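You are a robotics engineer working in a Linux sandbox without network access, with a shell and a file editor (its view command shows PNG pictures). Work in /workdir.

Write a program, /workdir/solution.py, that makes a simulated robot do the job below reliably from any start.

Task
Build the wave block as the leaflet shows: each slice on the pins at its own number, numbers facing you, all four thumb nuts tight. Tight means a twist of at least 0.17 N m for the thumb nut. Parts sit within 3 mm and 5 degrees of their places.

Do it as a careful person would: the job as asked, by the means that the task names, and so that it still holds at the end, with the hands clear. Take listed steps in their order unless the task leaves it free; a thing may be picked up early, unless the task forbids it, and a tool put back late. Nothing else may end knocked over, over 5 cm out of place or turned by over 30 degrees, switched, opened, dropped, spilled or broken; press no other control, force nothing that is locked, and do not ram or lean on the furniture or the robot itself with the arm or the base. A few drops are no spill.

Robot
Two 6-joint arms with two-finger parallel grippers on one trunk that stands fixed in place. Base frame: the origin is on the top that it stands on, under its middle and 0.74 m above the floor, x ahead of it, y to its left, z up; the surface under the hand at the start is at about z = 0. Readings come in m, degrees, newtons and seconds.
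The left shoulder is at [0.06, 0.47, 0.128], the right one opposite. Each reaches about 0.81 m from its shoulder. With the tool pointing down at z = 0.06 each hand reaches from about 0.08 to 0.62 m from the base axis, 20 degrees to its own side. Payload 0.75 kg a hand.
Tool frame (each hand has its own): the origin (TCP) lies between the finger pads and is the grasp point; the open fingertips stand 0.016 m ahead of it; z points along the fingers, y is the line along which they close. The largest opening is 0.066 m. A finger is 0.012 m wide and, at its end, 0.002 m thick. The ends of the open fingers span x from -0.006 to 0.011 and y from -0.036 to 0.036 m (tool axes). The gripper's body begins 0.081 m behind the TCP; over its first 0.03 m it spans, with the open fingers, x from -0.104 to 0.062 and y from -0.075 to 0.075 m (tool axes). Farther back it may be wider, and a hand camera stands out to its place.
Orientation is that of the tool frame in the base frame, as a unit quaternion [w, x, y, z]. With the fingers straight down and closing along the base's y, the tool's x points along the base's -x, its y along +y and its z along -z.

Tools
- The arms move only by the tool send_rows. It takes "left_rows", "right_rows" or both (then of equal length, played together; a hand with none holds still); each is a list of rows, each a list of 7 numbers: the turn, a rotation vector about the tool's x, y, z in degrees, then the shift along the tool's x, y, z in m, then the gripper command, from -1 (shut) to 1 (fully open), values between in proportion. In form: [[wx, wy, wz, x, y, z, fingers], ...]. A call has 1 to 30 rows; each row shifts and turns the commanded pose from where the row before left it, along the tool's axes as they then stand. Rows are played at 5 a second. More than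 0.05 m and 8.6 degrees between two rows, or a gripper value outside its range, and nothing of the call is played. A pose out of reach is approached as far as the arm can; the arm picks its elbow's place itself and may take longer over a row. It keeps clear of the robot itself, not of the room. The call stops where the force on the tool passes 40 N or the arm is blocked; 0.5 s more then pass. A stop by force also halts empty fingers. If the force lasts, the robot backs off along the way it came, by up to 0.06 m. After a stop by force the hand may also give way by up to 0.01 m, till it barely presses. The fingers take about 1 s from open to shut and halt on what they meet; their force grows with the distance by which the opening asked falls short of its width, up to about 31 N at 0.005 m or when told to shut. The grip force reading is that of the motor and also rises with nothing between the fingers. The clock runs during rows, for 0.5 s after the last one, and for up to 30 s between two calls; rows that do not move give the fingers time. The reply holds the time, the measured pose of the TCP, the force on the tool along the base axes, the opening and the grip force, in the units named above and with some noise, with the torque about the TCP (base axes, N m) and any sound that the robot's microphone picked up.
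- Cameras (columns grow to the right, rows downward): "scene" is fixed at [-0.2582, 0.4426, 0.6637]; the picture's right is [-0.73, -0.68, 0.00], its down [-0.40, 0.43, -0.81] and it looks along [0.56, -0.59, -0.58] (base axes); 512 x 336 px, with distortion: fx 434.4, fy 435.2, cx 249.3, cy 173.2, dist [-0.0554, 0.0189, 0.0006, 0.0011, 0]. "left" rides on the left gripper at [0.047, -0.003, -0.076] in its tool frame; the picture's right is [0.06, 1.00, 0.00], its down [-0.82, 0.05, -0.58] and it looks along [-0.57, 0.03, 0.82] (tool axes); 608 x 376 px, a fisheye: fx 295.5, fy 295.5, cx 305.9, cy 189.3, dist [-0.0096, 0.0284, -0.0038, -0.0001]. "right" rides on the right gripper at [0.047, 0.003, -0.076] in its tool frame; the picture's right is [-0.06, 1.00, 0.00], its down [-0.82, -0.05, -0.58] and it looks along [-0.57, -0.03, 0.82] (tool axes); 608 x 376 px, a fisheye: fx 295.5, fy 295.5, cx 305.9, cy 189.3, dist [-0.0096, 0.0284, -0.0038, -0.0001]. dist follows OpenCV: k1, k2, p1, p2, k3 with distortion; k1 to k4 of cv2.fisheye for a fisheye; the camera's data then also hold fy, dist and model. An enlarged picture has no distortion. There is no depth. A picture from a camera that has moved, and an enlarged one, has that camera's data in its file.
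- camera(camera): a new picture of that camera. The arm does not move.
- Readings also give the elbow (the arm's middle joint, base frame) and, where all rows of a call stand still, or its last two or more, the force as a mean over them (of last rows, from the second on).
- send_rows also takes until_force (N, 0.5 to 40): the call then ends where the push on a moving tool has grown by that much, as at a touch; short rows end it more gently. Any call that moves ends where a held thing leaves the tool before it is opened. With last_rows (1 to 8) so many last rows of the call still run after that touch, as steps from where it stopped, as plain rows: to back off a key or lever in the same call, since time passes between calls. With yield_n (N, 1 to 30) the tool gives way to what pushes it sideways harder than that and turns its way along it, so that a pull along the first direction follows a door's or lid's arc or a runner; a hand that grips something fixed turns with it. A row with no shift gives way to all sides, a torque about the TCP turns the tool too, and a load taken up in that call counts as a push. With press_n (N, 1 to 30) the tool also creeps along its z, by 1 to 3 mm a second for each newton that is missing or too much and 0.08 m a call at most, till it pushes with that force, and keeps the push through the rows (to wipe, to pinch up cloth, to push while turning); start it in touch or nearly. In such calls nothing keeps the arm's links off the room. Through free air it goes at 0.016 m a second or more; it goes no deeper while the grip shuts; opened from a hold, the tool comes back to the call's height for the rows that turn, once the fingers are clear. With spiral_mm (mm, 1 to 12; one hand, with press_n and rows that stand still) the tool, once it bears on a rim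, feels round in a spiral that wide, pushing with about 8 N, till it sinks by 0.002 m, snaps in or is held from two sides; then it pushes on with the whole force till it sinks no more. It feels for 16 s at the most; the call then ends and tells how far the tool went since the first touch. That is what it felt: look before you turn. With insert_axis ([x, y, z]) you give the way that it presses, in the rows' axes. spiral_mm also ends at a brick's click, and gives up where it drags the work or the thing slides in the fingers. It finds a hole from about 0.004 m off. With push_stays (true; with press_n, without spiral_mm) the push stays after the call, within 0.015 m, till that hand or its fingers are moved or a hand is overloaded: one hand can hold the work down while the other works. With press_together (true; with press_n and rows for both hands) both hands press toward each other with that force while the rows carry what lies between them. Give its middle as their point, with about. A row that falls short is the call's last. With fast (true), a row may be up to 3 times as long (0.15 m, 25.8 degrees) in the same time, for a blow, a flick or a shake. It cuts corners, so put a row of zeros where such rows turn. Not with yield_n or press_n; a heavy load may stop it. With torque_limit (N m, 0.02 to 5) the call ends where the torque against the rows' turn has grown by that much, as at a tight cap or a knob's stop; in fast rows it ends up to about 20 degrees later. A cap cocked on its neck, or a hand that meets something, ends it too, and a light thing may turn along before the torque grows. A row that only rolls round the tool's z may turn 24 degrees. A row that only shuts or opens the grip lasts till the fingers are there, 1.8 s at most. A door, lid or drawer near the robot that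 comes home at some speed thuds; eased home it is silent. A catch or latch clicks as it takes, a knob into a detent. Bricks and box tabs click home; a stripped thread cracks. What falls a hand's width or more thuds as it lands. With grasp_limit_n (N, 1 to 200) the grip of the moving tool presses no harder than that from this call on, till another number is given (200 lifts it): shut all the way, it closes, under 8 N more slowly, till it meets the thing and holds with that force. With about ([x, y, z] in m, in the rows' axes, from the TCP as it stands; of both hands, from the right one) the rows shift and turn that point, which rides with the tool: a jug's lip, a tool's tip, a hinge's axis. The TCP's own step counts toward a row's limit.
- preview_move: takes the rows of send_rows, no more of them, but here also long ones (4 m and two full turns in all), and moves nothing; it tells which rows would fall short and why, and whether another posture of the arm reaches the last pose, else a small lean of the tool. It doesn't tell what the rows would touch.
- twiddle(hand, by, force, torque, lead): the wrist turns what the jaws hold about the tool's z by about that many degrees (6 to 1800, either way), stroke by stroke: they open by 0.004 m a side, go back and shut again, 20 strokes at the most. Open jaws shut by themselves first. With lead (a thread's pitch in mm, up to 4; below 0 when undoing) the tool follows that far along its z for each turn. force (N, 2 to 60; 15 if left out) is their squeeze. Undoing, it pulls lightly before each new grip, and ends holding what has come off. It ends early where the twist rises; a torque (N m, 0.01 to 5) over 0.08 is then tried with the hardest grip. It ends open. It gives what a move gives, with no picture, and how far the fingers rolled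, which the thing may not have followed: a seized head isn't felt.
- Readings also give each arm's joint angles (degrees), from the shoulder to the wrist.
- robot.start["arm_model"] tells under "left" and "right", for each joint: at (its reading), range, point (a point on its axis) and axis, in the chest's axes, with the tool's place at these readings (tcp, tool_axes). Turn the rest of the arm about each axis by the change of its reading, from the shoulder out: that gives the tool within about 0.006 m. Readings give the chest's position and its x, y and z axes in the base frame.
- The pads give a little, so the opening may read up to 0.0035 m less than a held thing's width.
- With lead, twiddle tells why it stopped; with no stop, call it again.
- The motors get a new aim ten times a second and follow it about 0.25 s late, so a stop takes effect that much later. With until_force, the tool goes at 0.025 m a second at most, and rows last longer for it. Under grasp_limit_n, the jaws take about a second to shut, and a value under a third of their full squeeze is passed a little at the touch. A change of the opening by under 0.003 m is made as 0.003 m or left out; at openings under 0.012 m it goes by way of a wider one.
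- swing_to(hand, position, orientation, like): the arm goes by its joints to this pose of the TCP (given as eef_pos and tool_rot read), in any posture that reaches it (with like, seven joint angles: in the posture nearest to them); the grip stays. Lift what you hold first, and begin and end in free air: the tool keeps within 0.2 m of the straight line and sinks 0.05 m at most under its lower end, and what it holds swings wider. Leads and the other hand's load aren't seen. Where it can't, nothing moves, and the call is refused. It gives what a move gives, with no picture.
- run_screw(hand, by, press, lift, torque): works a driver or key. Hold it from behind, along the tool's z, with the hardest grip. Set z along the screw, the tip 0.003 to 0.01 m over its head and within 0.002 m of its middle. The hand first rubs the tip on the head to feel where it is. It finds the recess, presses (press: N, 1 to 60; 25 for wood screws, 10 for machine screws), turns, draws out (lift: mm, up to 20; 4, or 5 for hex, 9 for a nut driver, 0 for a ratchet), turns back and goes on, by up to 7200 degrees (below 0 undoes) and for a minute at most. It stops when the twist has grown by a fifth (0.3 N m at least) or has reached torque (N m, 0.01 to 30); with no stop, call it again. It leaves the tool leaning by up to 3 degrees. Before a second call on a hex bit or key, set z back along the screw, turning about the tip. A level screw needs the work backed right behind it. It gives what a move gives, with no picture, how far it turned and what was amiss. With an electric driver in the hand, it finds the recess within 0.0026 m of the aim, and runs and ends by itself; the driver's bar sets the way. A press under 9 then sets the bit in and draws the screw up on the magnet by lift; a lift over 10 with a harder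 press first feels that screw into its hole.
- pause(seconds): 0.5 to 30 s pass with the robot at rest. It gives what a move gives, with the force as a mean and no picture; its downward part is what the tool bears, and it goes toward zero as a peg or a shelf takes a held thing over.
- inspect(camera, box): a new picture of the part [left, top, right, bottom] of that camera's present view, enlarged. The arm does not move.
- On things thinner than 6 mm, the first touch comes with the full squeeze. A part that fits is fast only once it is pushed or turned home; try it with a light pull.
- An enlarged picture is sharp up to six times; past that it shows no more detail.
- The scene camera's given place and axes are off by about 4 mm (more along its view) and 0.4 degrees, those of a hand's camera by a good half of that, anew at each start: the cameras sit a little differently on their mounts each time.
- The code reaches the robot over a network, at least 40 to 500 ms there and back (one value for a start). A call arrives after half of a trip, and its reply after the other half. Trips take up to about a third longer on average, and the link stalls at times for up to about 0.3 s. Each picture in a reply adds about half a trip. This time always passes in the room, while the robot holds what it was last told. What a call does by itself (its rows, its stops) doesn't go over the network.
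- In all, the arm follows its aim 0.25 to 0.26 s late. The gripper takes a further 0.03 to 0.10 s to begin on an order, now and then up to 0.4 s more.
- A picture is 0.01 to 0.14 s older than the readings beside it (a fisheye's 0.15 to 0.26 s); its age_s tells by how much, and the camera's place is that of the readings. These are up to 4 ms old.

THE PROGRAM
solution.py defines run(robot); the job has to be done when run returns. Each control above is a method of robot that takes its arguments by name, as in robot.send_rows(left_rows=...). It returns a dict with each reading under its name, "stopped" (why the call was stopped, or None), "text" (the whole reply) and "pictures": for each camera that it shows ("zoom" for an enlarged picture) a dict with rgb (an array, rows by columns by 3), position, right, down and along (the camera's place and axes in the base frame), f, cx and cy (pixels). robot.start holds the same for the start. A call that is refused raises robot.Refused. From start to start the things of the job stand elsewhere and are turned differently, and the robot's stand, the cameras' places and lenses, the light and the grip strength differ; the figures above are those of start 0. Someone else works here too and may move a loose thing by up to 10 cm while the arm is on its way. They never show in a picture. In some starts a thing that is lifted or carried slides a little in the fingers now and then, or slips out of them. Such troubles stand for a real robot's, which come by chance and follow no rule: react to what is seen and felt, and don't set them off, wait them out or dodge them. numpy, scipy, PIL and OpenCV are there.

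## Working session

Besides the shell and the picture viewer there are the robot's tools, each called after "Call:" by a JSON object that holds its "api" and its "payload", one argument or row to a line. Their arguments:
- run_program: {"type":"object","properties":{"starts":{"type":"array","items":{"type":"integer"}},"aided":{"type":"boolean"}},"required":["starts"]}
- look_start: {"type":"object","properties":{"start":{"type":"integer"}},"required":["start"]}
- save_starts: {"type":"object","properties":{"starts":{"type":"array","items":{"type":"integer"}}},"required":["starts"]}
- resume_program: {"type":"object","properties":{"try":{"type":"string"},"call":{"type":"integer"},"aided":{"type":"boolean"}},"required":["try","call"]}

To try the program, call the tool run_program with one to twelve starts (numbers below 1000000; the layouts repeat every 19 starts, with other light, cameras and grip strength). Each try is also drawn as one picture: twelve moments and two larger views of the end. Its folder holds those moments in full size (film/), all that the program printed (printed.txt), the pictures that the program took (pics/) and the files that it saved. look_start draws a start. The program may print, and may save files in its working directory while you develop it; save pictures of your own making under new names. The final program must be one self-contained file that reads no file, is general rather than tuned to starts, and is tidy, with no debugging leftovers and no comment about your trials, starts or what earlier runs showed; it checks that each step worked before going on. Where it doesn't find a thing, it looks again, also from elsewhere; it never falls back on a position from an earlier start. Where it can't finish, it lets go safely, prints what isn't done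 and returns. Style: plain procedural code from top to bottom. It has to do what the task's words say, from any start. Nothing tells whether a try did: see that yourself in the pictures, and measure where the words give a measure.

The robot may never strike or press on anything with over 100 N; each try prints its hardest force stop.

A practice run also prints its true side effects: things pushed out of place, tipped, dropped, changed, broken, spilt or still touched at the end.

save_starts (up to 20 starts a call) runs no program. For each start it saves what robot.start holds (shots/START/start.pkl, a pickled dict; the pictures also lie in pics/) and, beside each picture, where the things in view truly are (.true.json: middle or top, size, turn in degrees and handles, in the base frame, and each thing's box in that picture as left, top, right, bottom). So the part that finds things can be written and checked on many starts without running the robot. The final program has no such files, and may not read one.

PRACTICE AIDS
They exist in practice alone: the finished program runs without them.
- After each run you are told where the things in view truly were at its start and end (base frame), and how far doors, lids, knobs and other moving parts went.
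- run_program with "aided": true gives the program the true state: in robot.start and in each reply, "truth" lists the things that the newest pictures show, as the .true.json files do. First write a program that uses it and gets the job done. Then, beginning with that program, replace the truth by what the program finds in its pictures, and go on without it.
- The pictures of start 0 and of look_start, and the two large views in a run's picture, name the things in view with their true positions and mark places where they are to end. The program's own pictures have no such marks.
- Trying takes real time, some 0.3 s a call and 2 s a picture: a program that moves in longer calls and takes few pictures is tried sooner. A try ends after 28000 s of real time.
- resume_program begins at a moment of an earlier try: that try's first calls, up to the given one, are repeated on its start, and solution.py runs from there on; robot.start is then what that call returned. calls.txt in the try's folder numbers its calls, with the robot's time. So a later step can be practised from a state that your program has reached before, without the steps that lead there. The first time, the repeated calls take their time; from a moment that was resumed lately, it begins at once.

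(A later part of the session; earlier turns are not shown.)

Call:
{"api": "run_program", "payload": {
  "starts": [241,242,243,244,245,246,247,248,249,250,251,252]
}}

```text
start 241: the program ran to its end; ended at 1773 s after 1053 calls; force stops 0; side effects: none; picture: runs/042_start241/film.png
truly, at the start (base frame, m): contour slice middle [0.323, -0.431, 0.036], turned -89.0 degrees; contour slice middle [0.206, 0.229, 0.039], turned -83.0 degrees; contour slice middle [0.448, -0.508, 0.039], turned -105.0 degrees; contour slice middle [0.435, 0.128, 0.038], turned -91.0 degrees; contour slice middle [0.426, -0.378, 0.035], turned -71.0 degrees; contour slice middle [0.305, 0.098, 0.031], turned -103.0 degrees; contour slice middle [0.387, 0.219, 0.028], turned 107.0 degrees; contour slice middle [0.49, -0.444, 0.029], turned -90.0 degrees; contour slice middle [0.313, 0.157, 0.033], turned -62.0 degrees; contour slice middle [0.311, -0.489, 0.038], turned -121.0 degrees; contour slice middle [0.421, 0.031, 0.043], turned -87.0 degrees; contour slice middle [0.312, -0.391, 0.046], turned -90.0 degrees; spacer block middle [0.422, -0.088, 0.008], turned -5.0 degrees; clamp bar middle [0.373, -0.158, 0.008], turned -92.0 degrees; spacer block middle [0.454, -0.277, 0.008], turned -21.0 degrees; clamp bar middle [0.507, 0.08, 0.008], turned 90.0 degrees
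truly, at the end (base frame, m): contour slice middle [0.275, -0.04, 0.05], turned -90.0 degrees; contour slice middle [0.275, -0.059, 0.053], turned -90.0 degrees; contour slice middle [0.275, -0.078, 0.053], turned -90.0 degrees; contour slice middle [0.275, -0.097, 0.052], turned -90.0 degrees; contour slice middle [0.275, -0.116, 0.049], turned -90.0 degrees; contour slice middle [0.275, -0.135, 0.045], turned -90.0 degrees; contour slice middle [0.275, -0.154, 0.042], turned -90.0 degrees; contour slice middle [0.275, -0.173, 0.043], turned -90.0 degrees; contour slice middle [0.275, -0.192, 0.047], turned -90.0 degrees; contour slice middle [0.275, -0.211, 0.052], turned -90.0 degrees; contour slice middle [0.275, -0.23, 0.057], turned -90.0 degrees; contour slice middle [0.275, -0.249, 0.06], turned -90.0 degrees; spacer block middle [0.276, 0.006, 0.021], turned -90.0 degrees; clamp bar middle [0.244, -0.146, 0.036], turned -90.0 degrees; spacer block middle [0.276, -0.295, 0.021], turned 90.0 degrees; clamp bar middle [0.306, -0.145, 0.036], turned 90.0 degrees
The wave block is built and its four nuts are tight.

start 242: the program ran to its end; ended at 1573 s after 925 calls; force stops 0; side effects: none; picture: runs/042_start242/film.png
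truly, at the start (base frame, m): contour slice middle [0.382, -0.418, 0.036], turned 90.0 degrees; contour slice middle [0.322, 0.241, 0.039], turned -112.0 degrees; contour slice middle [0.481, -0.508, 0.039], turned -92.0 degrees; contour slice middle [0.466, 0.133, 0.038], turned -115.0 degrees; contour slice middle [0.435, -0.38, 0.035], turned -93.0 degrees; contour slice middle [0.254, 0.053, 0.031], turned -88.0 degrees; contour slice middle [0.486, 0.203, 0.028], turned 61.0 degrees; contour slice middle [0.589, -0.448, 0.029], turned 168.0 degrees; contour slice middle [0.363, 0.169, 0.033], turned -67.0 degrees; contour slice middle [0.385, -0.49, 0.038], turned -88.0 degrees; contour slice middle [0.459, 0.05, 0.043], turned -101.0 degrees; contour slice middle [0.429, -0.341, 0.046], turned -94.0 degrees; spacer block middle [0.468, -0.068, 0.008], turned -21.0 degrees; clamp bar middle [0.35, -0.149, 0.008], turned -87.0 degrees; spacer block middle [0.47, -0.178, 0.008], turned -39.0 degrees; clamp bar middle [0.409, -0.146, 0.008], turned -88.0 degrees
truly, at the end (base frame, m): contour slice middle [0.275, -0.04, 0.05], turned -90.0 degrees; contour slice middle [0.275, -0.059, 0.053], turned -90.0 degrees; contour slice middle [0.275, -0.078, 0.053], turned -90.0 degrees; contour slice middle [0.275, -0.097, 0.052], turned -90.0 degrees; contour slice middle [0.275, -0.116, 0.049], turned -90.0 degrees; contour slice middle [0.275, -0.135, 0.045], turned -90.0 degrees; contour slice middle [0.275, -0.154, 0.042], turned -90.0 degrees; contour slice middle [0.275, -0.173, 0.043], turned -90.0 degrees; contour slice middle [0.275, -0.192, 0.047], turned -90.0 degrees; contour slice middle [0.275, -0.211, 0.052], turned -90.0 degrees; contour slice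 middle [0.275, -0.23, 0.057], turned -90.0 degrees; contour slice middle [0.275, -0.249, 0.06], turned -90.0 degrees; spacer block middle [0.275, 0.006, 0.021], turned -90.0 degrees; clamp bar middle [0.245, -0.145, 0.036], turned -90.0 degrees; spacer block middle [0.276, -0.295, 0.021], turned 90.0 degrees; clamp bar middle [0.305, -0.144, 0.036], turned -90.0 degrees
The wave block is built and its four nuts are tight.

start 243: the program ran to its end; ended at 1648 s after 996 calls; force stops 0; side effects: none; picture: runs/042_start243/film.png
truly, at the start (base frame, m): contour slice middle [0.256, -0.415, 0.036], turned -86.0 degrees; contour slice middle [0.289, 0.228, 0.039], turned -60.0 degrees; contour slice middle [0.462, -0.5, 0.039], turned -92.0 degrees; contour slice middle [0.466, 0.12, 0.038], turned -78.0 degrees; contour slice middle [0.373, -0.427, 0.035], turned 103.0 degrees; contour slice middle [0.159, -0.006, 0.031], turned -128.0 degrees; contour slice middle [0.488, -0.43, 0.029], turned -20.0 degrees; contour slice middle [0.196, 0.072, 0.033], turned -91.0 degrees; contour slice middle [0.239, -0.495, 0.038], turned -116.0 degrees; contour slice middle [0.472, 0.057, 0.043], turned -78.0 degrees; contour slice middle [0.278, -0.359, 0.046], turned -118.0 degrees; spacer block middle [0.481, -0.096, 0.008], turned -162.0 degrees; clamp bar middle [0.367, -0.119, 0.008], turned -88.0 degrees; spacer block middle [0.48, -0.266, 0.008], turned 10.0 degrees; clamp bar middle [0.42, -0.143, 0.008], turned -85.0 degrees; thumb nut middle [0.107, 0.072, 0.008], turned -165.0 degrees
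truly, at the end (base frame, m): contour slice middle [0.275, -0.041, 0.05], turned -90.0 degrees; contour slice middle [0.275, -0.059, 0.053], turned -90.0 degrees; contour slice middle [0.275, -0.078, 0.053], turned -90.0 degrees; contour slice middle [0.275, -0.097, 0.052], turned -90.0 degrees; contour slice middle [0.275, -0.116, 0.049], turned -90.0 degrees; contour slice middle [0.275, -0.135, 0.045], turned -90.0 degrees; contour slice middle [0.275, -0.154, 0.042], turned -90.0 degrees; contour slice middle [0.275, -0.173, 0.043], turned -90.0 degrees; contour slice middle [0.275, -0.192, 0.047], turned -90.0 degrees; contour slice middle [0.275, -0.212, 0.052], turned -90.0 degrees; contour slice middle [0.275, -0.231, 0.057], turned -90.0 degrees; contour slice middle [0.275, -0.249, 0.06], turned -90.0 degrees; spacer block middle [0.274, 0.005, 0.021], turned -89.0 degrees; clamp bar middle [0.245, -0.145, 0.036], turned -90.0 degrees; spacer block middle [0.276, -0.295, 0.021], turned -90.0 degrees; clamp bar middle [0.306, -0.144, 0.036], turned -90.0 degrees
The wave block is built and its four nuts are tight.

start 244: the program ran to its end; ended at 1618 s after 965 calls; force stops 0; side effects: none; picture: runs/042_start244/film.png
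truly, at the start (base frame, m): contour slice middle [0.31, -0.461, 0.036], turned -93.0 degrees; contour slice middle [0.224, 0.204, 0.039], turned -85.0 degrees; contour slice middle [0.42, -0.472, 0.039], turned -96.0 degrees; contour slice middle [0.433, 0.154, 0.038], turned -97.0 degrees; contour slice middle [0.403, -0.364, 0.035], turned -93.0 degrees; contour slice middle [0.313, 0.104, 0.031], turned -120.0 degrees; contour slice middle [0.553, 0.21, 0.028], turned 161.0 degrees; contour slice middle [0.514, -0.383, 0.029], turned -153.0 degrees; contour slice middle [0.332, 0.176, 0.033], turned -108.0 degrees; contour slice middle [0.304, -0.515, 0.038], turned -96.0 degrees; contour slice middle [0.437, 0.074, 0.043], turned -90.0 degrees; contour slice middle [0.28, -0.379, 0.046], turned -91.0 degrees; spacer block middle [0.472, -0.08, 0.008], turned -176.0 degrees; clamp bar middle [0.348, -0.173, 0.008], turned -95.0 degrees; spacer block middle [0.473, -0.259, 0.008], turned 19.0 degrees; clamp bar middle [0.414, -0.157, 0.008], turned -87.0 degrees
truly, at the end (base frame, m): contour slice middle [0.275, -0.04, 0.05], turned -90.0 degrees; contour slice middle [0.275, -0.059, 0.053], turned -90.0 degrees; contour slice middle [0.275, -0.078, 0.053], turned -90.0 degrees; contour slice middle [0.275, -0.097, 0.052], turned -90.0 degrees; contour slice middle [0.275, -0.116, 0.049], turned -90.0 degrees; contour slice middle [0.275, -0.135, 0.045], turned -90.0 degrees; contour slice middle [0.275, -0.154, 0.042], turned -90.0 degrees; contour slice middle [0.275, -0.173, 0.043], turned -90.0 degrees; contour slice middle [0.275, -0.192, 0.047], turned -90.0 degrees; contour slice middle [0.275, -0.211, 0.052], turned -90.0 degrees; contour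 slice middle [0.275, -0.23, 0.057], turned -90.0 degrees; contour slice middle [0.275, -0.249, 0.06], turned -90.0 degrees; spacer block middle [0.276, 0.006, 0.021], turned 90.0 degrees; clamp bar middle [0.244, -0.144, 0.036], turned -90.0 degrees; spacer block middle [0.275, -0.295, 0.021], turned -90.0 degrees; clamp bar middle [0.306, -0.144, 0.036], turned -90.0 degrees
The wave block is built and its four nuts are tight.

start 245: the program ran to its end; ended at 1689 s after 927 calls; force stops 0; side effects: none; picture: runs/042_start245/film.png
truly, at the start (base frame, m): contour slice middle [0.325, -0.448, 0.036], turned -100.0 degrees; contour slice middle [0.339, 0.2, 0.039], turned -78.0 degrees; contour slice middle [0.44, -0.385, 0.039], turned -89.0 degrees; contour slice middle [0.471, 0.123, 0.038], turned -81.0 degrees; contour slice middle [0.462, -0.348, 0.035], turned -94.0 degrees; contour slice middle [0.3, 0.065, 0.031], turned 114.0 degrees; contour slice middle [0.547, 0.228, 0.028], turned 132.0 degrees; contour slice middle [0.459, -0.468, 0.029], turned -87.0 degrees; contour slice middle [0.346, 0.126, 0.033], turned -104.0 degrees; contour slice middle [0.355, -0.516, 0.038], turned -80.0 degrees; contour slice middle [0.422, 0.065, 0.043], turned -107.0 degrees; contour slice middle [0.302, -0.381, 0.046], turned -105.0 degrees; spacer block middle [0.475, -0.056, 0.008], turned 22.0 degrees; clamp bar middle [0.359, -0.182, 0.008], turned -93.0 degrees; spacer block middle [0.491, -0.26, 0.008], turned 10.0 degrees; clamp bar middle [0.42, -0.148, 0.008], turned -92.0 degrees
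truly, at the end (base frame, m): contour slice middle [0.275, -0.04, 0.05], turned -90.0 degrees; contour slice middle [0.275, -0.059, 0.053], turned -90.0 degrees; contour slice middle [0.275, -0.078, 0.053], turned -90.0 degrees; contour slice middle [0.275, -0.097, 0.052], turned -90.0 degrees; contour slice middle [0.275, -0.116, 0.049], turned -90.0 degrees; contour slice middle [0.275, -0.135, 0.045], turned -90.0 degrees; contour slice middle [0.275, -0.155, 0.042], turned -90.0 degrees; contour slice middle [0.275, -0.173, 0.043], turned -90.0 degrees; contour slice middle [0.275, -0.192, 0.047], turned -90.0 degrees; contour slice middle [0.275, -0.211, 0.052], turned -90.0 degrees; contour slice middle [0.275, -0.23, 0.057], turned -90.0 degrees; contour slice middle [0.275, -0.249, 0.06], turned -90.0 degrees; spacer block middle [0.274, 0.006, 0.021], turned 90.0 degrees; clamp bar middle [0.244, -0.145, 0.036], turned -90.0 degrees; spacer block middle [0.274, -0.296, 0.021], turned -90.0 degrees; clamp bar middle [0.306, -0.144, 0.036], turned -90.0 degrees
The wave block is built and its four nuts are tight.

start 246: the program ran to its end; ended at 1678 s after 987 calls; force stops 0; side effects: none; picture: runs/042_start246/film.png
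truly, at the start (base frame, m): contour slice middle [0.292, -0.428, 0.036], turned -83.0 degrees; contour slice middle [0.31, 0.234, 0.039], turned -94.0 degrees; contour slice middle [0.479, -0.509, 0.039], turned -107.0 degrees; contour slice middle [0.504, 0.133, 0.038], turned -114.0 degrees; contour slice middle [0.456, -0.362, 0.035], turned 107.0 degrees; contour slice middle [0.35, 0.126, 0.031], turned -75.0 degrees; contour slice middle [0.367, 0.181, 0.028], turned -77.0 degrees; contour slice middle [0.362, -0.477, 0.029], turned -91.0 degrees; contour slice middle [0.191, 0.156, 0.033], turned -90.0 degrees; contour slice middle [0.267, -0.505, 0.038], turned -109.0 degrees; contour slice middle [0.441, 0.078, 0.043], turned -95.0 degrees; contour slice middle [0.349, -0.372, 0.046], turned -92.0 degrees; spacer block middle [0.471, -0.025, 0.008], turned 142.0 degrees; clamp bar middle [0.338, -0.108, 0.008], turned -88.0 degrees; spacer block middle [0.46, -0.251, 0.008], turned 153.0 degrees; clamp bar middle [0.395, -0.153, 0.008], turned -86.0 degrees
truly, at the end (base frame, m): contour slice middle [0.275, -0.04, 0.05], turned -90.0 degrees; contour slice middle [0.275, -0.059, 0.053], turned -90.0 degrees; contour slice middle [0.275, -0.078, 0.053], turned -90.0 degrees; contour slice middle [0.275, -0.097, 0.052], turned -90.0 degrees; contour slice middle [0.275, -0.116, 0.049], turned -90.0 degrees; contour slice middle [0.275, -0.135, 0.045], turned -90.0 degrees; contour slice middle [0.275, -0.154, 0.042], turned -90.0 degrees; contour slice middle [0.275, -0.173, 0.043], turned -90.0 degrees; contour slice middle [0.275, -0.192, 0.047], turned -90.0 degrees; contour slice middle [0.275, -0.211, 0.052], turned -90.0 degrees; contour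 slice middle [0.275, -0.23, 0.057], turned -90.0 degrees; contour slice middle [0.275, -0.25, 0.06], turned -90.0 degrees; spacer block middle [0.275, 0.006, 0.021], turned 90.0 degrees; clamp bar middle [0.305, -0.146, 0.036], turned -90.0 degrees; spacer block middle [0.276, -0.295, 0.021], turned -89.0 degrees; clamp bar middle [0.245, -0.144, 0.036], turned -90.0 degrees
The wave block is built and its four nuts are tight.

start 247: the program ran to its end; ended at 1774 s after 1088 calls; force stops 0; side effects: none; picture: runs/042_start247/film.png
truly, at the start (base frame, m): contour slice middle [0.249, -0.432, 0.036], turned -83.0 degrees; contour slice middle [0.174, 0.072, 0.039], turned -68.0 degrees; contour slice middle [0.448, -0.496, 0.039], turned -101.0 degrees; contour slice middle [0.372, 0.139, 0.038], turned -89.0 degrees; contour slice middle [0.355, -0.42, 0.035], turned -177.0 degrees; contour slice middle [0.287, 0.071, 0.031], turned 53.0 degrees; contour slice middle [0.451, 0.197, 0.028], turned 111.0 degrees; contour slice middle [0.476, -0.426, 0.029], turned -53.0 degrees; contour slice middle [0.277, 0.174, 0.033], turned -96.0 degrees; contour slice middle [0.275, -0.478, 0.038], turned -93.0 degrees; contour slice middle [0.417, 0.103, 0.043], turned -89.0 degrees; contour slice middle [0.272, -0.385, 0.046], turned -93.0 degrees; spacer block middle [0.403, -0.056, 0.008], turned -176.0 degrees; clamp bar middle [0.315, -0.178, 0.008], turned -84.0 degrees; spacer block middle [0.409, -0.319, 0.008], turned -6.0 degrees; clamp bar middle [0.366, -0.149, 0.008], turned -89.0 degrees
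truly, at the end (base frame, m): contour slice middle [0.225, -0.04, 0.05], turned -90.0 degrees; contour slice middle [0.225, -0.059, 0.053], turned -90.0 degrees; contour slice middle [0.225, -0.078, 0.053], turned -90.0 degrees; contour slice middle [0.225, -0.097, 0.052], turned -90.0 degrees; contour slice middle [0.225, -0.116, 0.049], turned -90.0 degrees; contour slice middle [0.225, -0.135, 0.045], turned -90.0 degrees; contour slice middle [0.225, -0.154, 0.042], turned -90.0 degrees; contour slice middle [0.225, -0.173, 0.043], turned -90.0 degrees; contour slice middle [0.225, -0.192, 0.047], turned -90.0 degrees; contour slice middle [0.225, -0.211, 0.052], turned -90.0 degrees; contour slice middle [0.225, -0.23, 0.057], turned -90.0 degrees; contour slice middle [0.225, -0.249, 0.06], turned -90.0 degrees; spacer block middle [0.226, 0.004, 0.021], turned -90.0 degrees; clamp bar middle [0.195, -0.144, 0.036], turned -90.0 degrees; spacer block middle [0.225, -0.295, 0.021], turned 91.0 degrees; clamp bar middle [0.255, -0.144, 0.036], turned -90.0 degrees
The wave block is built and its four nuts are tight.

start 248: the program ran to its end; ended at 1885 s after 959 calls; force stops 0; side effects: none; picture: runs/042_start248/film.png
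truly, at the start (base frame, m): contour slice middle [0.441, -0.373, 0.036], turned -99.0 degrees; contour slice middle [0.291, 0.213, 0.039], turned -116.0 degrees; contour slice middle [0.56, -0.417, 0.039], turned -89.0 degrees; contour slice middle [0.444, 0.19, 0.038], turned -91.0 degrees; contour slice middle [0.341, -0.34, 0.035], turned 96.0 degrees; contour slice middle [0.3, 0.113, 0.031], turned -83.0 degrees; contour slice middle [0.622, 0.116, 0.028], turned 30.0 degrees; contour slice middle [0.304, -0.436, 0.029], turned -97.0 degrees; contour slice middle [0.413, 0.15, 0.033], turned -90.0 degrees; contour slice middle [0.258, -0.512, 0.038], turned -95.0 degrees; contour slice middle [0.44, 0.094, 0.043], turned -90.0 degrees; contour slice middle [0.227, -0.371, 0.046], turned -97.0 degrees; spacer block middle [0.47, 0.019, 0.008], turned -28.0 degrees; clamp bar middle [0.399, -0.136, 0.008], turned -90.0 degrees; spacer block middle [0.475, -0.217, 0.008], turned 8.0 degrees; clamp bar middle [0.347, -0.102, 0.008], turned -87.0 degrees
truly, at the end (base frame, m): contour slice middle [0.275, -0.04, 0.05], turned -90.0 degrees; contour slice middle [0.275, -0.059, 0.053], turned -90.0 degrees; contour slice middle [0.275, -0.079, 0.053], turned -90.0 degrees; contour slice middle [0.275, -0.097, 0.052], turned -90.0 degrees; contour slice middle [0.275, -0.117, 0.049], turned -90.0 degrees; contour slice middle [0.275, -0.135, 0.045], turned -90.0 degrees; contour slice middle [0.275, -0.154, 0.042], turned -90.0 degrees; contour slice middle [0.275, -0.173, 0.043], turned -90.0 degrees; contour slice middle [0.275, -0.193, 0.047], turned -90.0 degrees; contour slice middle [0.275, -0.211, 0.052], turned -90.0 degrees; contour slice middle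 [0.275, -0.23, 0.057], turned -90.0 degrees; contour slice middle [0.275, -0.249, 0.06], turned -90.0 degrees; spacer block middle [0.276, 0.006, 0.021], turned -90.0 degrees; clamp bar middle [0.306, -0.144, 0.036], turned -90.0 degrees; spacer block middle [0.275, -0.295, 0.021], turned -90.0 degrees; clamp bar middle [0.245, -0.145, 0.036], turned -90.0 degrees
The wave block is built and its four nuts are tight.

start 249: the program ran to its end; ended at 1166 s after 638 calls; force stops 0; side effects: none; picture: runs/042_start249/film.png
truly, at the start (base frame, m): contour slice middle [0.327, -0.443, 0.036], turned -124.0 degrees; contour slice middle [0.262, 0.236, 0.039], turned -89.0 degrees; contour slice middle [0.466, -0.471, 0.039], turned -95.0 degrees; contour slice middle [0.507, 0.151, 0.038], turned -104.0 degrees; contour slice middle [0.446, -0.35, 0.035], turned -87.0 degrees; contour slice middle [0.227, 0.096, 0.031], turned -108.0 degrees; contour slice middle [0.381, 0.259, 0.028], turned -88.0 degrees; contour slice middle [0.429, -0.428, 0.029], turned -99.0 degrees; contour slice middle [0.254, 0.165, 0.033], turned -120.0 degrees; contour slice middle [0.25, -0.368, 0.038], turned -85.0 degrees; contour slice middle [0.464, 0.104, 0.043], turned -84.0 degrees; contour slice middle [0.35, -0.348, 0.046], turned -104.0 degrees; spacer block middle [0.471, 0.001, 0.008], turned 3.0 degrees; clamp bar middle [0.368, -0.129, 0.008], turned -89.0 degrees; spacer block middle [0.474, -0.258, 0.008], turned 0.0 degrees; clamp bar middle [0.415, -0.133, 0.008], turned -85.0 degrees
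truly, at the end (base frame, m): contour slice middle [0.275, -0.041, 0.05], turned -90.0 degrees; contour slice middle [0.275, -0.059, 0.053], turned -90.0 degrees; contour slice middle [0.275, -0.078, 0.053], turned -90.0 degrees; contour slice middle [0.275, -0.097, 0.052], turned -90.0 degrees; contour slice middle [0.275, -0.116, 0.049], turned -90.0 degrees; contour slice middle [0.275, -0.135, 0.045], turned -90.0 degrees; contour slice middle [0.275, -0.154, 0.042], turned -90.0 degrees; contour slice middle [0.275, -0.173, 0.043], turned -90.0 degrees; contour slice middle [0.275, -0.192, 0.047], turned -90.0 degrees; contour slice middle [0.275, -0.211, 0.052], turned -91.0 degrees; contour slice middle [0.275, -0.23, 0.057], turned -90.0 degrees; contour slice middle [0.275, -0.249, 0.06], turned -90.0 degrees; spacer block middle [0.275, 0.004, 0.022], turned 90.0 degrees; clamp bar middle [0.218, -0.151, 0.021], turned -90.0 degrees; spacer block middle [0.276, -0.294, 0.022], turned 90.0 degrees; clamp bar middle [0.137, -0.105, 0.008], turned -110.0 degrees
Not done: 2 of the bars not in place; 4 of the nuts not in place.

start 250: the program ran to its end; ended at 1886 s after 1106 calls; force stops 0; side effects: none; picture: runs/042_start250/film.png
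truly, at the start (base frame, m): contour slice middle [0.234, -0.349, 0.036], turned -108.0 degrees; contour slice middle [0.26, 0.197, 0.039], turned -100.0 degrees; contour slice middle [0.43, -0.48, 0.039], turned -110.0 degrees; contour slice middle [0.42, 0.154, 0.038], turned -93.0 degrees; contour slice middle [0.333, -0.448, 0.035], turned -77.0 degrees; contour slice middle [0.334, 0.061, 0.031], turned -84.0 degrees; contour slice middle [0.538, 0.162, 0.028], turned -121.0 degrees; contour slice middle [0.427, -0.409, 0.029], turned -119.0 degrees; contour slice middle [0.214, 0.093, 0.033], turned -69.0 degrees; contour slice middle [0.234, -0.512, 0.038], turned -87.0 degrees; contour slice middle [0.466, 0.082, 0.043], turned -54.0 degrees; contour slice middle [0.226, -0.424, 0.046], turned -116.0 degrees; spacer block middle [0.473, -0.061, 0.008], turned -14.0 degrees; clamp bar middle [0.353, -0.132, 0.008], turned -93.0 degrees; spacer block middle [0.466, -0.211, 0.008], turned 165.0 degrees; clamp bar middle [0.407, -0.134, 0.008], turned -86.0 degrees
truly, at the end (base frame, m): contour slice middle [0.275, -0.04, 0.05], turned -90.0 degrees; contour slice middle [0.275, -0.059, 0.053], turned -89.0 degrees; contour slice middle [0.275, -0.078, 0.053], turned -90.0 degrees; contour slice middle [0.275, -0.097, 0.052], turned -90.0 degrees; contour slice middle [0.275, -0.116, 0.049], turned -90.0 degrees; contour slice middle [0.275, -0.136, 0.045], turned -90.0 degrees; contour slice middle [0.275, -0.155, 0.042], turned -90.0 degrees; contour slice middle [0.275, -0.174, 0.043], turned -90.0 degrees; contour slice middle [0.275, -0.193, 0.047], turned -90.0 degrees; contour slice middle [0.275, -0.211, 0.052], turned -90.0 degrees; contour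 slice middle [0.275, -0.23, 0.057], turned -89.0 degrees; contour slice middle [0.275, -0.249, 0.06], turned -90.0 degrees; spacer block middle [0.274, 0.005, 0.021], turned -90.0 degrees; clamp bar middle [0.244, -0.144, 0.036], turned -90.0 degrees; spacer block middle [0.275, -0.295, 0.021], turned -90.0 degrees; clamp bar middle [0.306, -0.145, 0.036], turned -90.0 degrees
The wave block is built and its four nuts are tight.

start 251: the program ran to its end; ended at 1663 s after 991 calls; force stops 0; side effects: none; picture: runs/042_start251/film.png
truly, at the start (base frame, m): contour slice middle [0.293, -0.4, 0.036], turned -74.0 degrees; contour slice middle [0.349, 0.225, 0.039], turned -106.0 degrees; contour slice middle [0.507, -0.481, 0.039], turned -96.0 degrees; contour slice middle [0.445, 0.139, 0.038], turned -109.0 degrees; contour slice middle [0.49, -0.362, 0.035], turned -2.0 degrees; contour slice middle [0.323, 0.135, 0.031], turned -67.0 degrees; contour slice middle [0.54, 0.177, 0.028], turned -154.0 degrees; contour slice middle [0.382, -0.495, 0.029], turned -98.0 degrees; contour slice middle [0.22, 0.066, 0.033], turned -59.0 degrees; contour slice middle [0.248, -0.506, 0.038], turned -75.0 degrees; contour slice middle [0.448, 0.047, 0.043], turned -87.0 degrees; contour slice middle [0.4, -0.378, 0.046], turned -114.0 degrees; spacer block middle [0.472, -0.137, 0.008], turned -10.0 degrees; clamp bar middle [0.374, -0.169, 0.008], turned -87.0 degrees; spacer block middle [0.477, -0.253, 0.008], turned 0.0 degrees; clamp bar middle [0.427, -0.156, 0.008], turned -91.0 degrees
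truly, at the end (base frame, m): contour slice middle [0.275, -0.04, 0.05], turned -90.0 degrees; contour slice middle [0.275, -0.059, 0.053], turned -90.0 degrees; contour slice middle [0.275, -0.078, 0.053], turned -90.0 degrees; contour slice middle [0.275, -0.097, 0.052], turned -90.0 degrees; contour slice middle [0.275, -0.116, 0.049], turned -90.0 degrees; contour slice middle [0.275, -0.135, 0.045], turned -90.0 degrees; contour slice middle [0.275, -0.154, 0.042], turned -90.0 degrees; contour slice middle [0.275, -0.174, 0.043], turned -90.0 degrees; contour slice middle [0.275, -0.192, 0.047], turned -90.0 degrees; contour slice middle [0.275, -0.211, 0.052], turned -90.0 degrees; contour slice middle [0.275, -0.23, 0.057], turned -90.0 degrees; contour slice middle [0.275, -0.249, 0.06], turned -90.0 degrees; spacer block middle [0.276, 0.005, 0.021], turned -90.0 degrees; clamp bar middle [0.245, -0.146, 0.036], turned -90.0 degrees; spacer block middle [0.274, -0.296, 0.021], turned 90.0 degrees; clamp bar middle [0.305, -0.146, 0.036], turned -90.0 degrees
The wave block is built and its four nuts are tight.

start 252: the program ran to its end; ended at 1629 s after 982 calls; force stops 0; side effects: none; picture: runs/042_start252/film.png
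truly, at the start (base frame, m): contour slice middle [0.328, -0.398, 0.036], turned -80.0 degrees; contour slice middle [0.3, 0.232, 0.039], turned -82.0 degrees; contour slice middle [0.438, -0.506, 0.039], turned -67.0 degrees; contour slice middle [0.433, 0.119, 0.038], turned -98.0 degrees; contour slice middle [0.483, -0.352, 0.035], turned -167.0 degrees; contour slice middle [0.33, 0.071, 0.031], turned 121.0 degrees; contour slice middle [0.405, 0.226, 0.028], turned -153.0 degrees; contour slice middle [0.43, -0.435, 0.029], turned -96.0 degrees; contour slice middle [0.214, 0.1, 0.033], turned -95.0 degrees; contour slice middle [0.307, -0.497, 0.038], turned -79.0 degrees; contour slice middle [0.431, 0.067, 0.043], turned -85.0 degrees; contour slice middle [0.338, -0.348, 0.046], turned -101.0 degrees; spacer block middle [0.352, -0.056, 0.008], turned -172.0 degrees; clamp bar middle [0.177, -0.26, 0.008], turned -87.0 degrees; spacer block middle [0.472, -0.143, 0.008], turned -169.0 degrees; clamp bar middle [0.418, -0.145, 0.008], turned -88.0 degrees
truly, at the end (base frame, m): contour slice middle [0.275, -0.04, 0.05], turned -90.0 degrees; contour slice middle [0.275, -0.059, 0.053], turned -90.0 degrees; contour slice middle [0.275, -0.078, 0.053], turned -90.0 degrees; contour slice middle [0.275, -0.097, 0.052], turned -90.0 degrees; contour slice middle [0.275, -0.116, 0.049], turned -90.0 degrees; contour slice middle [0.275, -0.135, 0.045], turned -90.0 degrees; contour slice middle [0.275, -0.154, 0.042], turned -90.0 degrees; contour slice middle [0.275, -0.173, 0.043], turned -90.0 degrees; contour slice middle [0.275, -0.192, 0.047], turned -90.0 degrees; contour slice middle [0.275, -0.211, 0.052], turned -90.0 degrees; contour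 slice middle [0.275, -0.23, 0.057], turned -90.0 degrees; contour slice middle [0.275, -0.249, 0.06], turned -90.0 degrees; spacer block middle [0.275, 0.005, 0.021], turned 90.0 degrees; clamp bar middle [0.244, -0.145, 0.036], turned -90.0 degrees; spacer block middle [0.274, -0.296, 0.021], turned -90.0 degrees; clamp bar middle [0.305, -0.145, 0.036], turned -90.0 degrees
The wave block is built and its four nuts are tight.
```

View /workdir/runs/042_start249/film.png

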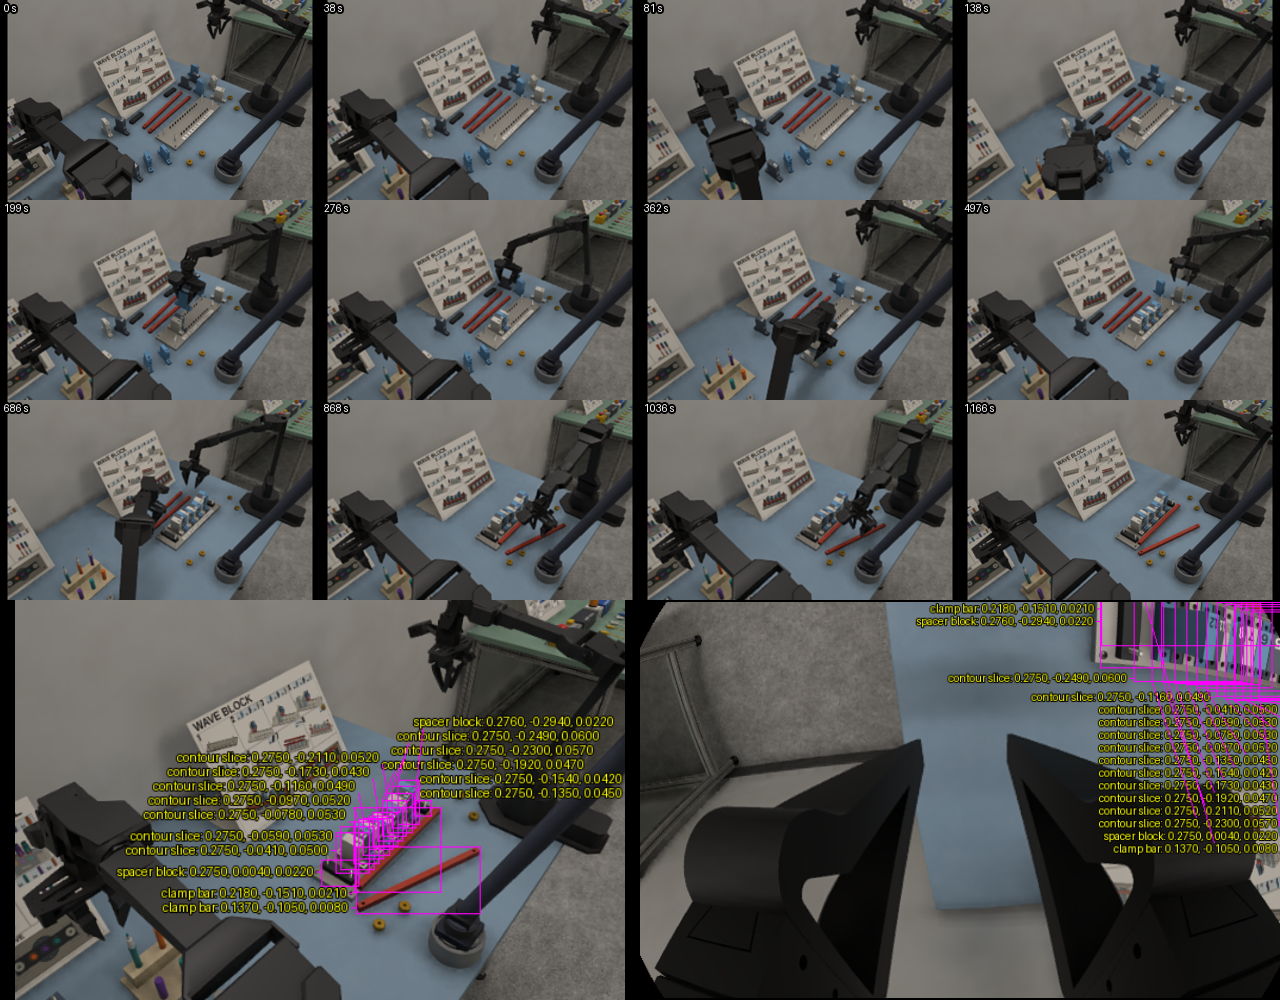

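```bash
cd /workdir && ls runs/042_start249 && cat runs/042_start249/printed.txt | head -20 && wc -l runs/042_start249/calls.txt && tail -n 170 runs/042_start249/calls.txt | cut -c1-150 | head -30
```

```text
calls.txt
film
film.png
pics
printed.txt
solution.py
Not done: 2 of the bars not in place; 4 of the nuts not in place.
638 runs/042_start249/calls.txt
469 800.8 s send_rows
470 801.8 s send_rows
471 815.8 s send_rows
472 815.9 s camera
473 817.0 s send_rows
474 818.4 s send_rows
475 818.5 s camera
476 819.6 s send_rows
477 820.6 s send_rows
478 823.4 s send_rows
479 823.5 s camera
480 824.7 s send_rows
481 825.9 s send_rows
482 828.2 s send_rows
483 842.1 s send_rows
484 842.2 s camera
485 843.5 s send_rows
486 844.9 s send_rows
487 845.0 s camera
488 846.1 s send_rows
489 847.3 s send_rows
490 850.1 s send_rows
491 850.1 s camera
492 851.5 s send_rows
493 852.7 s send_rows
494 854.5 s send_rows
495 867.6 s send_rows
496 867.7 s camera
497 868.8 s send_rows
498 870.1 s send_rows
```

```bash
cd /workdir && cat src/85_recover.py src/89_job.py
```

```text
# ---------------------------------------------------------------- looking again

def viewpoints_for(job, point):
    """Up to four hands and clear poses that show a point on the table, from sides that differ."""
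    target, bodies, skin, options = np.append(point[:2], 0.01), bodies_of(resting(job)), hand_skin(job, FULL_GAP), []
    for hand, arm in job["arms"].items():
        x, y, _ = target - arm["shoulder"]
        for yaw in math.degrees(math.atan2(y, x)) + np.arange(-90, 91, 30):
            for lean in (30, 15, 0, -15, -30, -45):
                tool = viewpoint(target, yaw, lean, 0.28)
                joints, eye = joints_for(arm, tool, 4.0), camera_at(arm, tool)["pose"][:3, 3]
                if (joints is not None and joints[2] > 30 and clearances(job, [tool], skin, bodies)[0][0] > TRAVEL_ROOM
                        and not hidden(target[None], eye, bodies_of(job["fixtures"][1:]) + job["room"])[0]):
                    cost = 0.3 * np.linalg.norm((eye - target)[:2]) + 0.15 * math.hypot(x, y)
                    options.append((hand, tool, np.append(eye, 0.04 * tool[:2, 0]), cost))
    chosen = []
    for _ in range(min(4, len(options))):
        gains = [min([0.13] + [np.linalg.norm(eye - other[2]) for other in chosen]) - cost for *_, eye, cost in options]
        chosen.append(options[np.argmax(gains)])
    return sorted((option[:2] for option in chosen), key=lambda option: option[0])


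def look_around(job, point):
    """Views of a place on the table from several sides."""
    views = []
    for hand, tool in viewpoints_for(job, point):
        make_way_for(job, hand)
        job["arms"][hand]["grip"] = 1.0
        if not travel(job, hand, tool):
            views.append(look(job, hand))
    return views


def find_over_place(job, views, part):
    """Seek a part where it was bound for, seated or aslant on the pins or studs; returns whether it is there."""
    goal = None if part["bound for"] is None else job["plate"] @ part["bound for"]
    if goal is None or np.linalg.norm((goal - part["pose"])[:2, 3]) > 0.04:
        return False
    others, skin = [other for other in job["parts"] if other is not part], part["shape"]["skin"]
    blockers, entry, chance = bodies_of(others + job["fixtures"]), ENTRY[part["kind"]], np.random.default_rng(0)
    sigma = spread((4, 2, 400 * entry), (math.degrees(0.006 / skin[:, 1].max()), 8, 3))
    middle = raised(levelled(part["pose"]), goal[2, 3] + 0.6 * entry)
    guesses, fits = [goal] + [middle @ pose_of(chance.normal(0, sigma)) for _ in range(120)], [(goal, 0.0)]
    for _ in range(3):
        for guess in guesses:
            pose, support, _ = fit_in_views(job, views, part, guess, blockers, spread(4, 4))
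            if not any(overlap(dict(part, pose=pose), other, 0.004) for other in others):
                fits.append((pose, support))
        fits = sorted(fits, key=lambda fit: -fit[1])[:6]
        guesses = [pose @ pose_of(chance.normal(0, sigma / 2)) for pose, _ in fits for _ in range(6)]
    pose, support = fits[0]
    note('  below', name_of(part), support, step_of(inverse(goal) @ pose)/spread(1,1))
    if support < 0.65:
        return False
    part.update(pose=pose, rest=pose, doubtful=False, misread=False)
    if np.linalg.norm(carry(pose, skin) - carry(goal, skin), axis=1).max() < 0.005:
        part.update(pose=goal, place=part["bound for"])
    return True


def search_again(job, point, views):
    """Check the parts that were around a point against new views, and find the ones that are missing."""
    for part in loose_parts(job):
        if np.linalg.norm(part["pose"][:2, 3] - point[:2]) < 0.15 and not find_over_place(job, views, part):
            others = [other for other in job["parts"] if other is not part and not other["doubtful"]]
            blockers, sigma = bodies_of(others + job["fixtures"]), level_spread(part["pose"], 3, 3)
            pose, support, fits = fit_in_views(job, views, part, at_rest(part), blockers, sigma)
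            note('  again', name_of(part), support, len(fits), (pose[:3,3]-part['pose'][:3,3])*1000)
            if support > 0.6 and not part["misread"]:
                part["pose"], part["doubtful"] = pose, False
            elif part["doubtful"] or len(fits) > 1 and support < GONE:
                forget(job, part)
    for reach, far in ((0.16, False), (0.3, True)):
        if any(lacking(job["parts"], kind) for kind in KIT):
            area = (point[0] - reach, point[0] + reach, point[1] - reach, point[1] + reach)
            found = search(job, masked(job, views, bodies_of(job["parts"])), area, job["parts"], True)
            note('search_again', point[:2], far, len(views), [(name_of(p), p['lie'], p['pose'][:2,3].round(3).tolist(), round(p['support'],2)) for p in found])
            job["parts"] += [dict(part, doubtful=far, misread=far) for part in found]
    clear_clutter(job, views)
    checkpoint(job, 'again')


def find_missing(job, kinds, near):
    """Look closely at unexplained things, and then all over the table, till no part of these kinds is missing."""
    _, _, sizes, middles = cv2.connectedComponentsWithStats(np.uint8(job["standing"] > 0))
    patches = [middle[::-1] * CLUTTER_CELL + (WORK_AREA[0], WORK_AREA[2])
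               for size, middle in zip(sizes[1:, cv2.CC_STAT_AREA], middles[1:]) if size < 600]
    places = [np.array([x, y]) for x in (0.1, 0.28, 0.46) for y in (-0.46, -0.28, -0.1, 0.08, 0.26)]
    patches, places = (sorted(points, key=lambda point: np.linalg.norm(point - near)) for points in (patches, places))
    note('missing', {k: lacking(job['parts'], k) for k in kinds}, np.array(patches))
    for point in patches[:4] + places:
        if not any(lacking(job["parts"], kind) for kind in kinds):
            return
        search_again(job, point, look_around(job, point))
        clear_doubts(job)


def clear_doubts(job):
    """Look again at each loose part that may not be where or what it is thought to be."""
    for _ in range(8):
        points = [part["pose"][:2, 3] for part in loose_parts(job) if part["doubtful"]]
        if points:
            search_again(job, points[0], look_around(job, points[0]))


# ---------------------------------------------------------------- the job

def new_job(robot):
    arms = {hand: new_arm(robot.start, hand) for hand in HANDS}
    # The very tips may come nearer to what a part lies on than the rest of the hand may come to anything.
    fingers = np.minimum(skin_of(finger_solids(0.0)[2:], 0.007), [1, 1, FINGER_SECTIONS[0, 4] - 0.0025])
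    job = {"robot": robot, "arms": arms, "shapes": kit_shapes(), "room": room_bodies(arms),
           "finger skin": fingers, "palm skin": skin_of([box(*limits) for limits in HAND_BOXES], 0.018),
           "plate": None, "parts": [], "fixtures": [], "views": [], "clutter": np.zeros((2, 2), np.float32)}
    take_readings(job, robot.start)
    for hand, arm in arms.items():
        picture = robot.start["pictures"][hand]
        arm["aim"], arm["camera"] = aim_for(arm, arm["joints"]), inverse(arm["read"]) @ picture_pose(picture)
        arm["lens"] = make_view(picture, arm["camera"])["lens"]
        mount_camera(arm, picture)
    return job


def look_over(job, hand, distance):
    """Take pictures of the table all round this hand, and sight the plate in each that shows it."""
    make_way_for(job, hand)
    for x, y, yaw, lean in SURVEY[hand]:
        if not travel(job, hand, viewpoint((x, y, 0), yaw, lean, distance)):
            job["views"].append(look(job, hand))
            sight_plate(job, job["views"][-1])


def survey(job):
    """Look over the table with both hands, learn the arms' errors from the plate and find the parts.

    Returns whether both hands have seen the plate.
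    """
    for distance in (0.31, 0.36):
        for hand in ("right", "left"):
            if len(job["arms"][hand]["sightings"]) < 3:
                look_over(job, hand, distance)
    if not all(arm["sightings"] for arm in job["arms"].values()):
        return False
    for view in job["views"]:
        place_view(job["arms"][view["hand"]], view)
    for hand in HANDS:
        learn_table_tone(job, hand)
    leaflet = find_leaflet(job, job["views"])
    job["fixtures"] = [new_part(job, "plate", job["plate"])] + ([leaflet] if leaflet else [])
    job["parts"] = search(job, job["views"], WORK_AREA, [], False)
    map_clutter(job, job["views"])
    note('found', {k: KIT[k]-lacking(job['parts'],k) for k in KIT}, [len(a['sightings']) for a in job['arms'].values()])
    checkpoint(job, 'survey')
    return True


def lay_down_bar(job, keeper, other, origin):
    """A bar that the other hand has lost drags its loose end: draw it back to a free spot, and lower it there."""
    let_go(job, [other], PICK_SLACK)
    rise(job, other, 0.06)
    bar, bodies = job["arms"][keeper]["held"], bodies_of(resting(job))
    way = [levelled(bar["pose"])] + poses_between(levelled(bar["pose"]), levelled(origin), 0.005)
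    room = np.array([clearances(job, [raised(spot, height) for spot in way], bar["shape"]["skin"], bodies)[0]
                     for height in (0.0, 0.02, 0.04)])
    free = room.min(0) * np.cumprod(np.all(room > np.minimum(room[:, :1], 0.004) - 0.001, axis=0))
    note('lay down', free * 1000)
    return free.max() > 0.003 and put_down(job, [keeper], way[free.argmax()])


def give_back(job, hands, origin):
    """After a move has failed, set the part back where it was taken; returns whether the hands could do that."""
    arms = [job["arms"][hand] for hand in hands]
    if not all(arm["held"] for arm in arms):
        return False
    note('FAILED', name_of(arms[0]['held']), [(arm['gap'], arm['pose'][:3,3].round(3).tolist()) for arm in arms])
    checkpoint(job, 'failed')
    for _ in range(3):
        set_gap(job, hands, 0.0)
        if not all(is_holding(arm) for arm in arms):
            break
        if put_down(job, hands, origin):
            return True
    for keeper, other in zip(arms, arms[::-1]):
        if is_holding(keeper) and not is_holding(other) and lay_down_bar(job, keeper["hand"], other["hand"], origin):
            return True
    note('LOST', job['robot'].camera(camera='scene') and 0)
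    let_go(job, hands, PICK_SLACK)
    return False


def carry_out(job, plan):
    """Make a planned move, and if it fails, find out where that has left the part."""
    part, hands, way = plan["part"], list(plan["grasps"]), plan["way"]
    if not pick(job, part, plan["grasps"], plan["slack"]):
        note('NOT PICKED', name_of(part), part['doubtful'])
        blame(job, {hand: part["pose"] @ approach_of(grasp)["pose"] for hand, grasp in plan["grasps"].items()})
        return
    origin, place, part["bound for"] = at_rest(part), inverse(job["plate"]) @ plan["goal"], None
    if way != "seat":
        done = (slide if way == "slide" else put_down)(job, hands, plan["goal"])
    elif part["kind"] == "nut":
        done = screw_on(job, hands[0], place)
    else:
        done, part["bound for"] = seat(job, hands, place), place
    if done and way == "tip":
        part["lie"] = next_lie(part)
        part["doubtful"] = part["misread"] = part["kind"] == "slice"
    elif not done:
        blame(job, {hand: plan["goal"] @ grasp["pose"] for hand, grasp in plan["grasps"].items()})
        if not give_back(job, hands, origin):
            part["pose"] = raised(part["pose"], min(0.0, origin[2, 3] + 0.03 - part["pose"][2, 3]))
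            part["doubtful"] = part["misread"] = True
            clear_doubts(job)
            find_missing(job, [part["kind"]], part["pose"][:2, 3])


def blame(job, tools):
    """Note that the hands have failed at these poses, so that others are preferred from now on."""
    for hand, tool in tools.items():
        job["arms"][hand]["failures"].append(solve_joints(job["arms"][hand], tool))


def install(job, kind, index):
    """Fill a place on the plate with a part of its kind; returns whether that was done."""
    looked_again = False
    for _ in range(16):
        clear_doubts(job)
        if len(placed_parts(job, kind)) > index:
            checkpoint(job, '%s%d' % (kind, index))
            break
        if not parts_for(job, kind, index):
            find_missing(job, [kind], job["plate"][:2, 3])
        plan = plan_next(job, kind, index)
        if plan is not None:
            carry_out(job, plan)
        elif looked_again or not parts_for(job, kind, index):
            break
        else:
            looked_again = True
            for part in parts_for(job, kind, index):
                part["doubtful"] = part["misread"] = True
    return len(placed_parts(job, kind)) > index


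def build(job):
    """Follow the leaflet as far as that goes: the slices by their numbers, the spacers, the bars and the nuts."""
    if not survey(job):
        print("The plate with the pins is not to be seen.")
        return
    find_missing(job, KIT, job["plate"][:2, 3])
    for kind, index in [(kind, index) for kind, count in KIT.items() for index in range(count)]:
        if not install(job, kind, index):
            break
    for again in (False, True, True):
        for nut in placed_parts(job, "nut"):
            if not (again and nut["tight"]):
                go_over(job, nut)


def clear_hands(job):
    """Set down what is still held, and take both hands away from the work."""
    holding = [hand for hand, arm in job["arms"].items() if arm["held"]]
    if holding:
        give_back(job, holding, job["arms"][holding[0]]["held"]["rest"])
    for hand, arm in job["arms"].items():
        if travel(job, hand, home_of(arm)):
            rise(job, hand, 0.06)


def left_undone(job):
    missing = {kind: count - len(placed_parts(job, kind)) for kind, count in KIT.items()}
    nuts = placed_parts(job, "nut")
    return ([f"{count} of the {kind}s not in place" for kind, count in missing.items() if count]
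            + ["a nut not tight" for nut in nuts if not nut["tight"]]
            + ["a nut perhaps not all the way down" for nut in nuts if nut["doubtful"]])


def run(robot):
    job = new_job(robot)
    try:
        build(job)
    except robot.Refused as refusal:
        print("The robot refused a call:", refusal)
    clear_hands(job)
    undone = left_undone(job)
    print("Not done: " + "; ".join(undone) + "." if undone else "The wave block is built and its four nuts are tight.")
```

```bash
cd /workdir && awk '$1>=395 && $1<=470' runs/042_start249/calls.txt | tr '\n' ';' | cut -c1-3000; echo; ls runs/042_start249/pics | tail -n 190 | grep png | tr '\n' ' '; ls runs/042_start249/film; cat mont.py
```

```text
395 636.3 s camera;396 642.9 s send_rows;397 648.1 s send_rows;398 648.2 s camera;399 649.8 s send_rows;400 651.3 s send_rows;401 651.4 s camera;402 652.5 s send_rows;403 653.6 s send_rows;404 658.1 s send_rows;405 660.1 s send_rows;406 660.2 s camera;407 661.4 s send_rows;408 662.4 s send_rows;409 663.5 s send_rows;410 665.5 s send_rows;411 665.6 s camera;412 668.0 s send_rows;413 669.7 s send_rows;414 669.8 s camera;415 675.7 s send_rows;416 680.9 s send_rows;417 681.0 s camera;418 685.7 s send_rows;419 685.8 s camera;420 687.0 s send_rows;421 688.5 s send_rows;422 688.6 s camera;423 689.7 s send_rows;424 690.7 s send_rows;425 692.3 s send_rows;426 692.4 s camera;427 693.4 s send_rows;428 694.4 s send_rows;429 698.9 s send_rows;430 699.7 s send_rows;431 700.9 s send_rows;432 702.7 s send_rows;433 703.7 s send_rows;434 708.4 s send_rows;435 713.2 s send_rows;436 713.2 s camera;437 715.9 s send_rows;438 716.0 s camera;439 720.8 s send_rows;440 720.9 s camera;441 723.9 s send_rows;442 724.0 s camera;443 757.6 s send_rows;444 757.7 s camera;445 758.8 s send_rows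;446 759.8 s send_rows;447 761.2 s send_rows;448 761.3 s camera;449 762.3 s send_rows;450 763.5 s send_rows;451 768.9 s send_rows;452 769.0 s camera;453 770.5 s send_rows;454 771.8 s send_rows;455 773.6 s send_rows;456 787.6 s send_rows;457 787.7 s camera;458 788.9 s send_rows;459 790.3 s send_rows;460 790.4 s camera;461 791.5 s send_rows;462 792.5 s send_rows;463 793.5 s send_rows;464 794.7 s send_rows;465 797.5 s send_rows;466 797.5 s camera;467 798.8 s send_rows;468 800.0 s send_rows;469 800.8 s send_rows;470 801.8 s send_rows;

277_right.png 279_right.png 283_right.png 291_right.png 296_right.png 300_right.png 303_left.png 308_left.png 312_left.png 319_right.png 322_right.png 328_right.png 333_right.png 337_right.png 340_right.png 344_right.png 350_right.png 355_right.png 359_right.png 363_left.png 366_left.png 369_left.png 376_right.png 381_right.png 387_right.png 392_right.png 395_right.png 397_right.png 401_right.png 407_right.png 412_right.png 415_right.png 418_left.png 421_left.png 431_left.png 436_left.png 439_left.png 442_right.png 446_right.png 451_right.png 456_right.png 459_right.png 462_left.png 465_right.png 468_left.png 472_right.png 482_right.png 484_right.png 486_right.png 489_right.png 491_right.png 495_right.png 500_right.png 505_right.png 508_right.png 514_right.png 521_right.png 524_right.png 528_right.png 533_right.png 536_right.png 540_right.png 546_right.png 549_right.png 554_right.png 559_right.png 563_right.png 567_right.png 573_right.png 577_right.png 581_right.png 586_right.png 589_right.png 594_right.png 600_right.png 604_right.png 608_right.png 613_right.png 617_right.png 621_right.png 627_right.png 631_right.png 635_right.png 640_right.png 643_right.png 647_right.png 653_right.png 656_right.png 660_right.png 666_right.png 669_right.png 674_right.png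 679_right.png 682_right.png 688_right.png 00_0s.png
01_38s.png
02_81s.png
03_138s.png
04_199s.png
05_276s.png
06_362s.png
07_497s.png
08_686s.png
09_868s.png
10_1036s.png
11_1166s.png
import sys, cv2, numpy as np
def mont(files, out, cols=2, scale=1.0, label=True):
    ims=[]
    for f in files:
        im=cv2.imread(f) if isinstance(f,str) else f
        if scale!=1: im=cv2.resize(im,None,fx=scale,fy=scale,interpolation=cv2.INTER_CUBIC)
        im=im.copy()
        if label and isinstance(f,str): cv2.putText(im,f[-30:],(3,12),cv2.FONT_HERSHEY_SIMPLEX,0.4,(0,255,255),1)
        ims.append(im)
    h=max(i.shape[0] for i in ims); w=max(i.shape[1] for i in ims)
    rows=(len(ims)+cols-1)//cols
    M=np.zeros((rows*h,cols*w,3),np.uint8)
    for k,i in enumerate(ims):
        M[(k//cols)*h:(k//cols)*h+i.shape[0],(k%cols)*w:(k%cols)*w+i.shape[1]]=i
    cv2.imwrite(out,M)
if __name__=='__main__':
    mont(sys.argv[4:],sys.argv[1],int(sys.argv[2]),float(sys.argv[3]))
```

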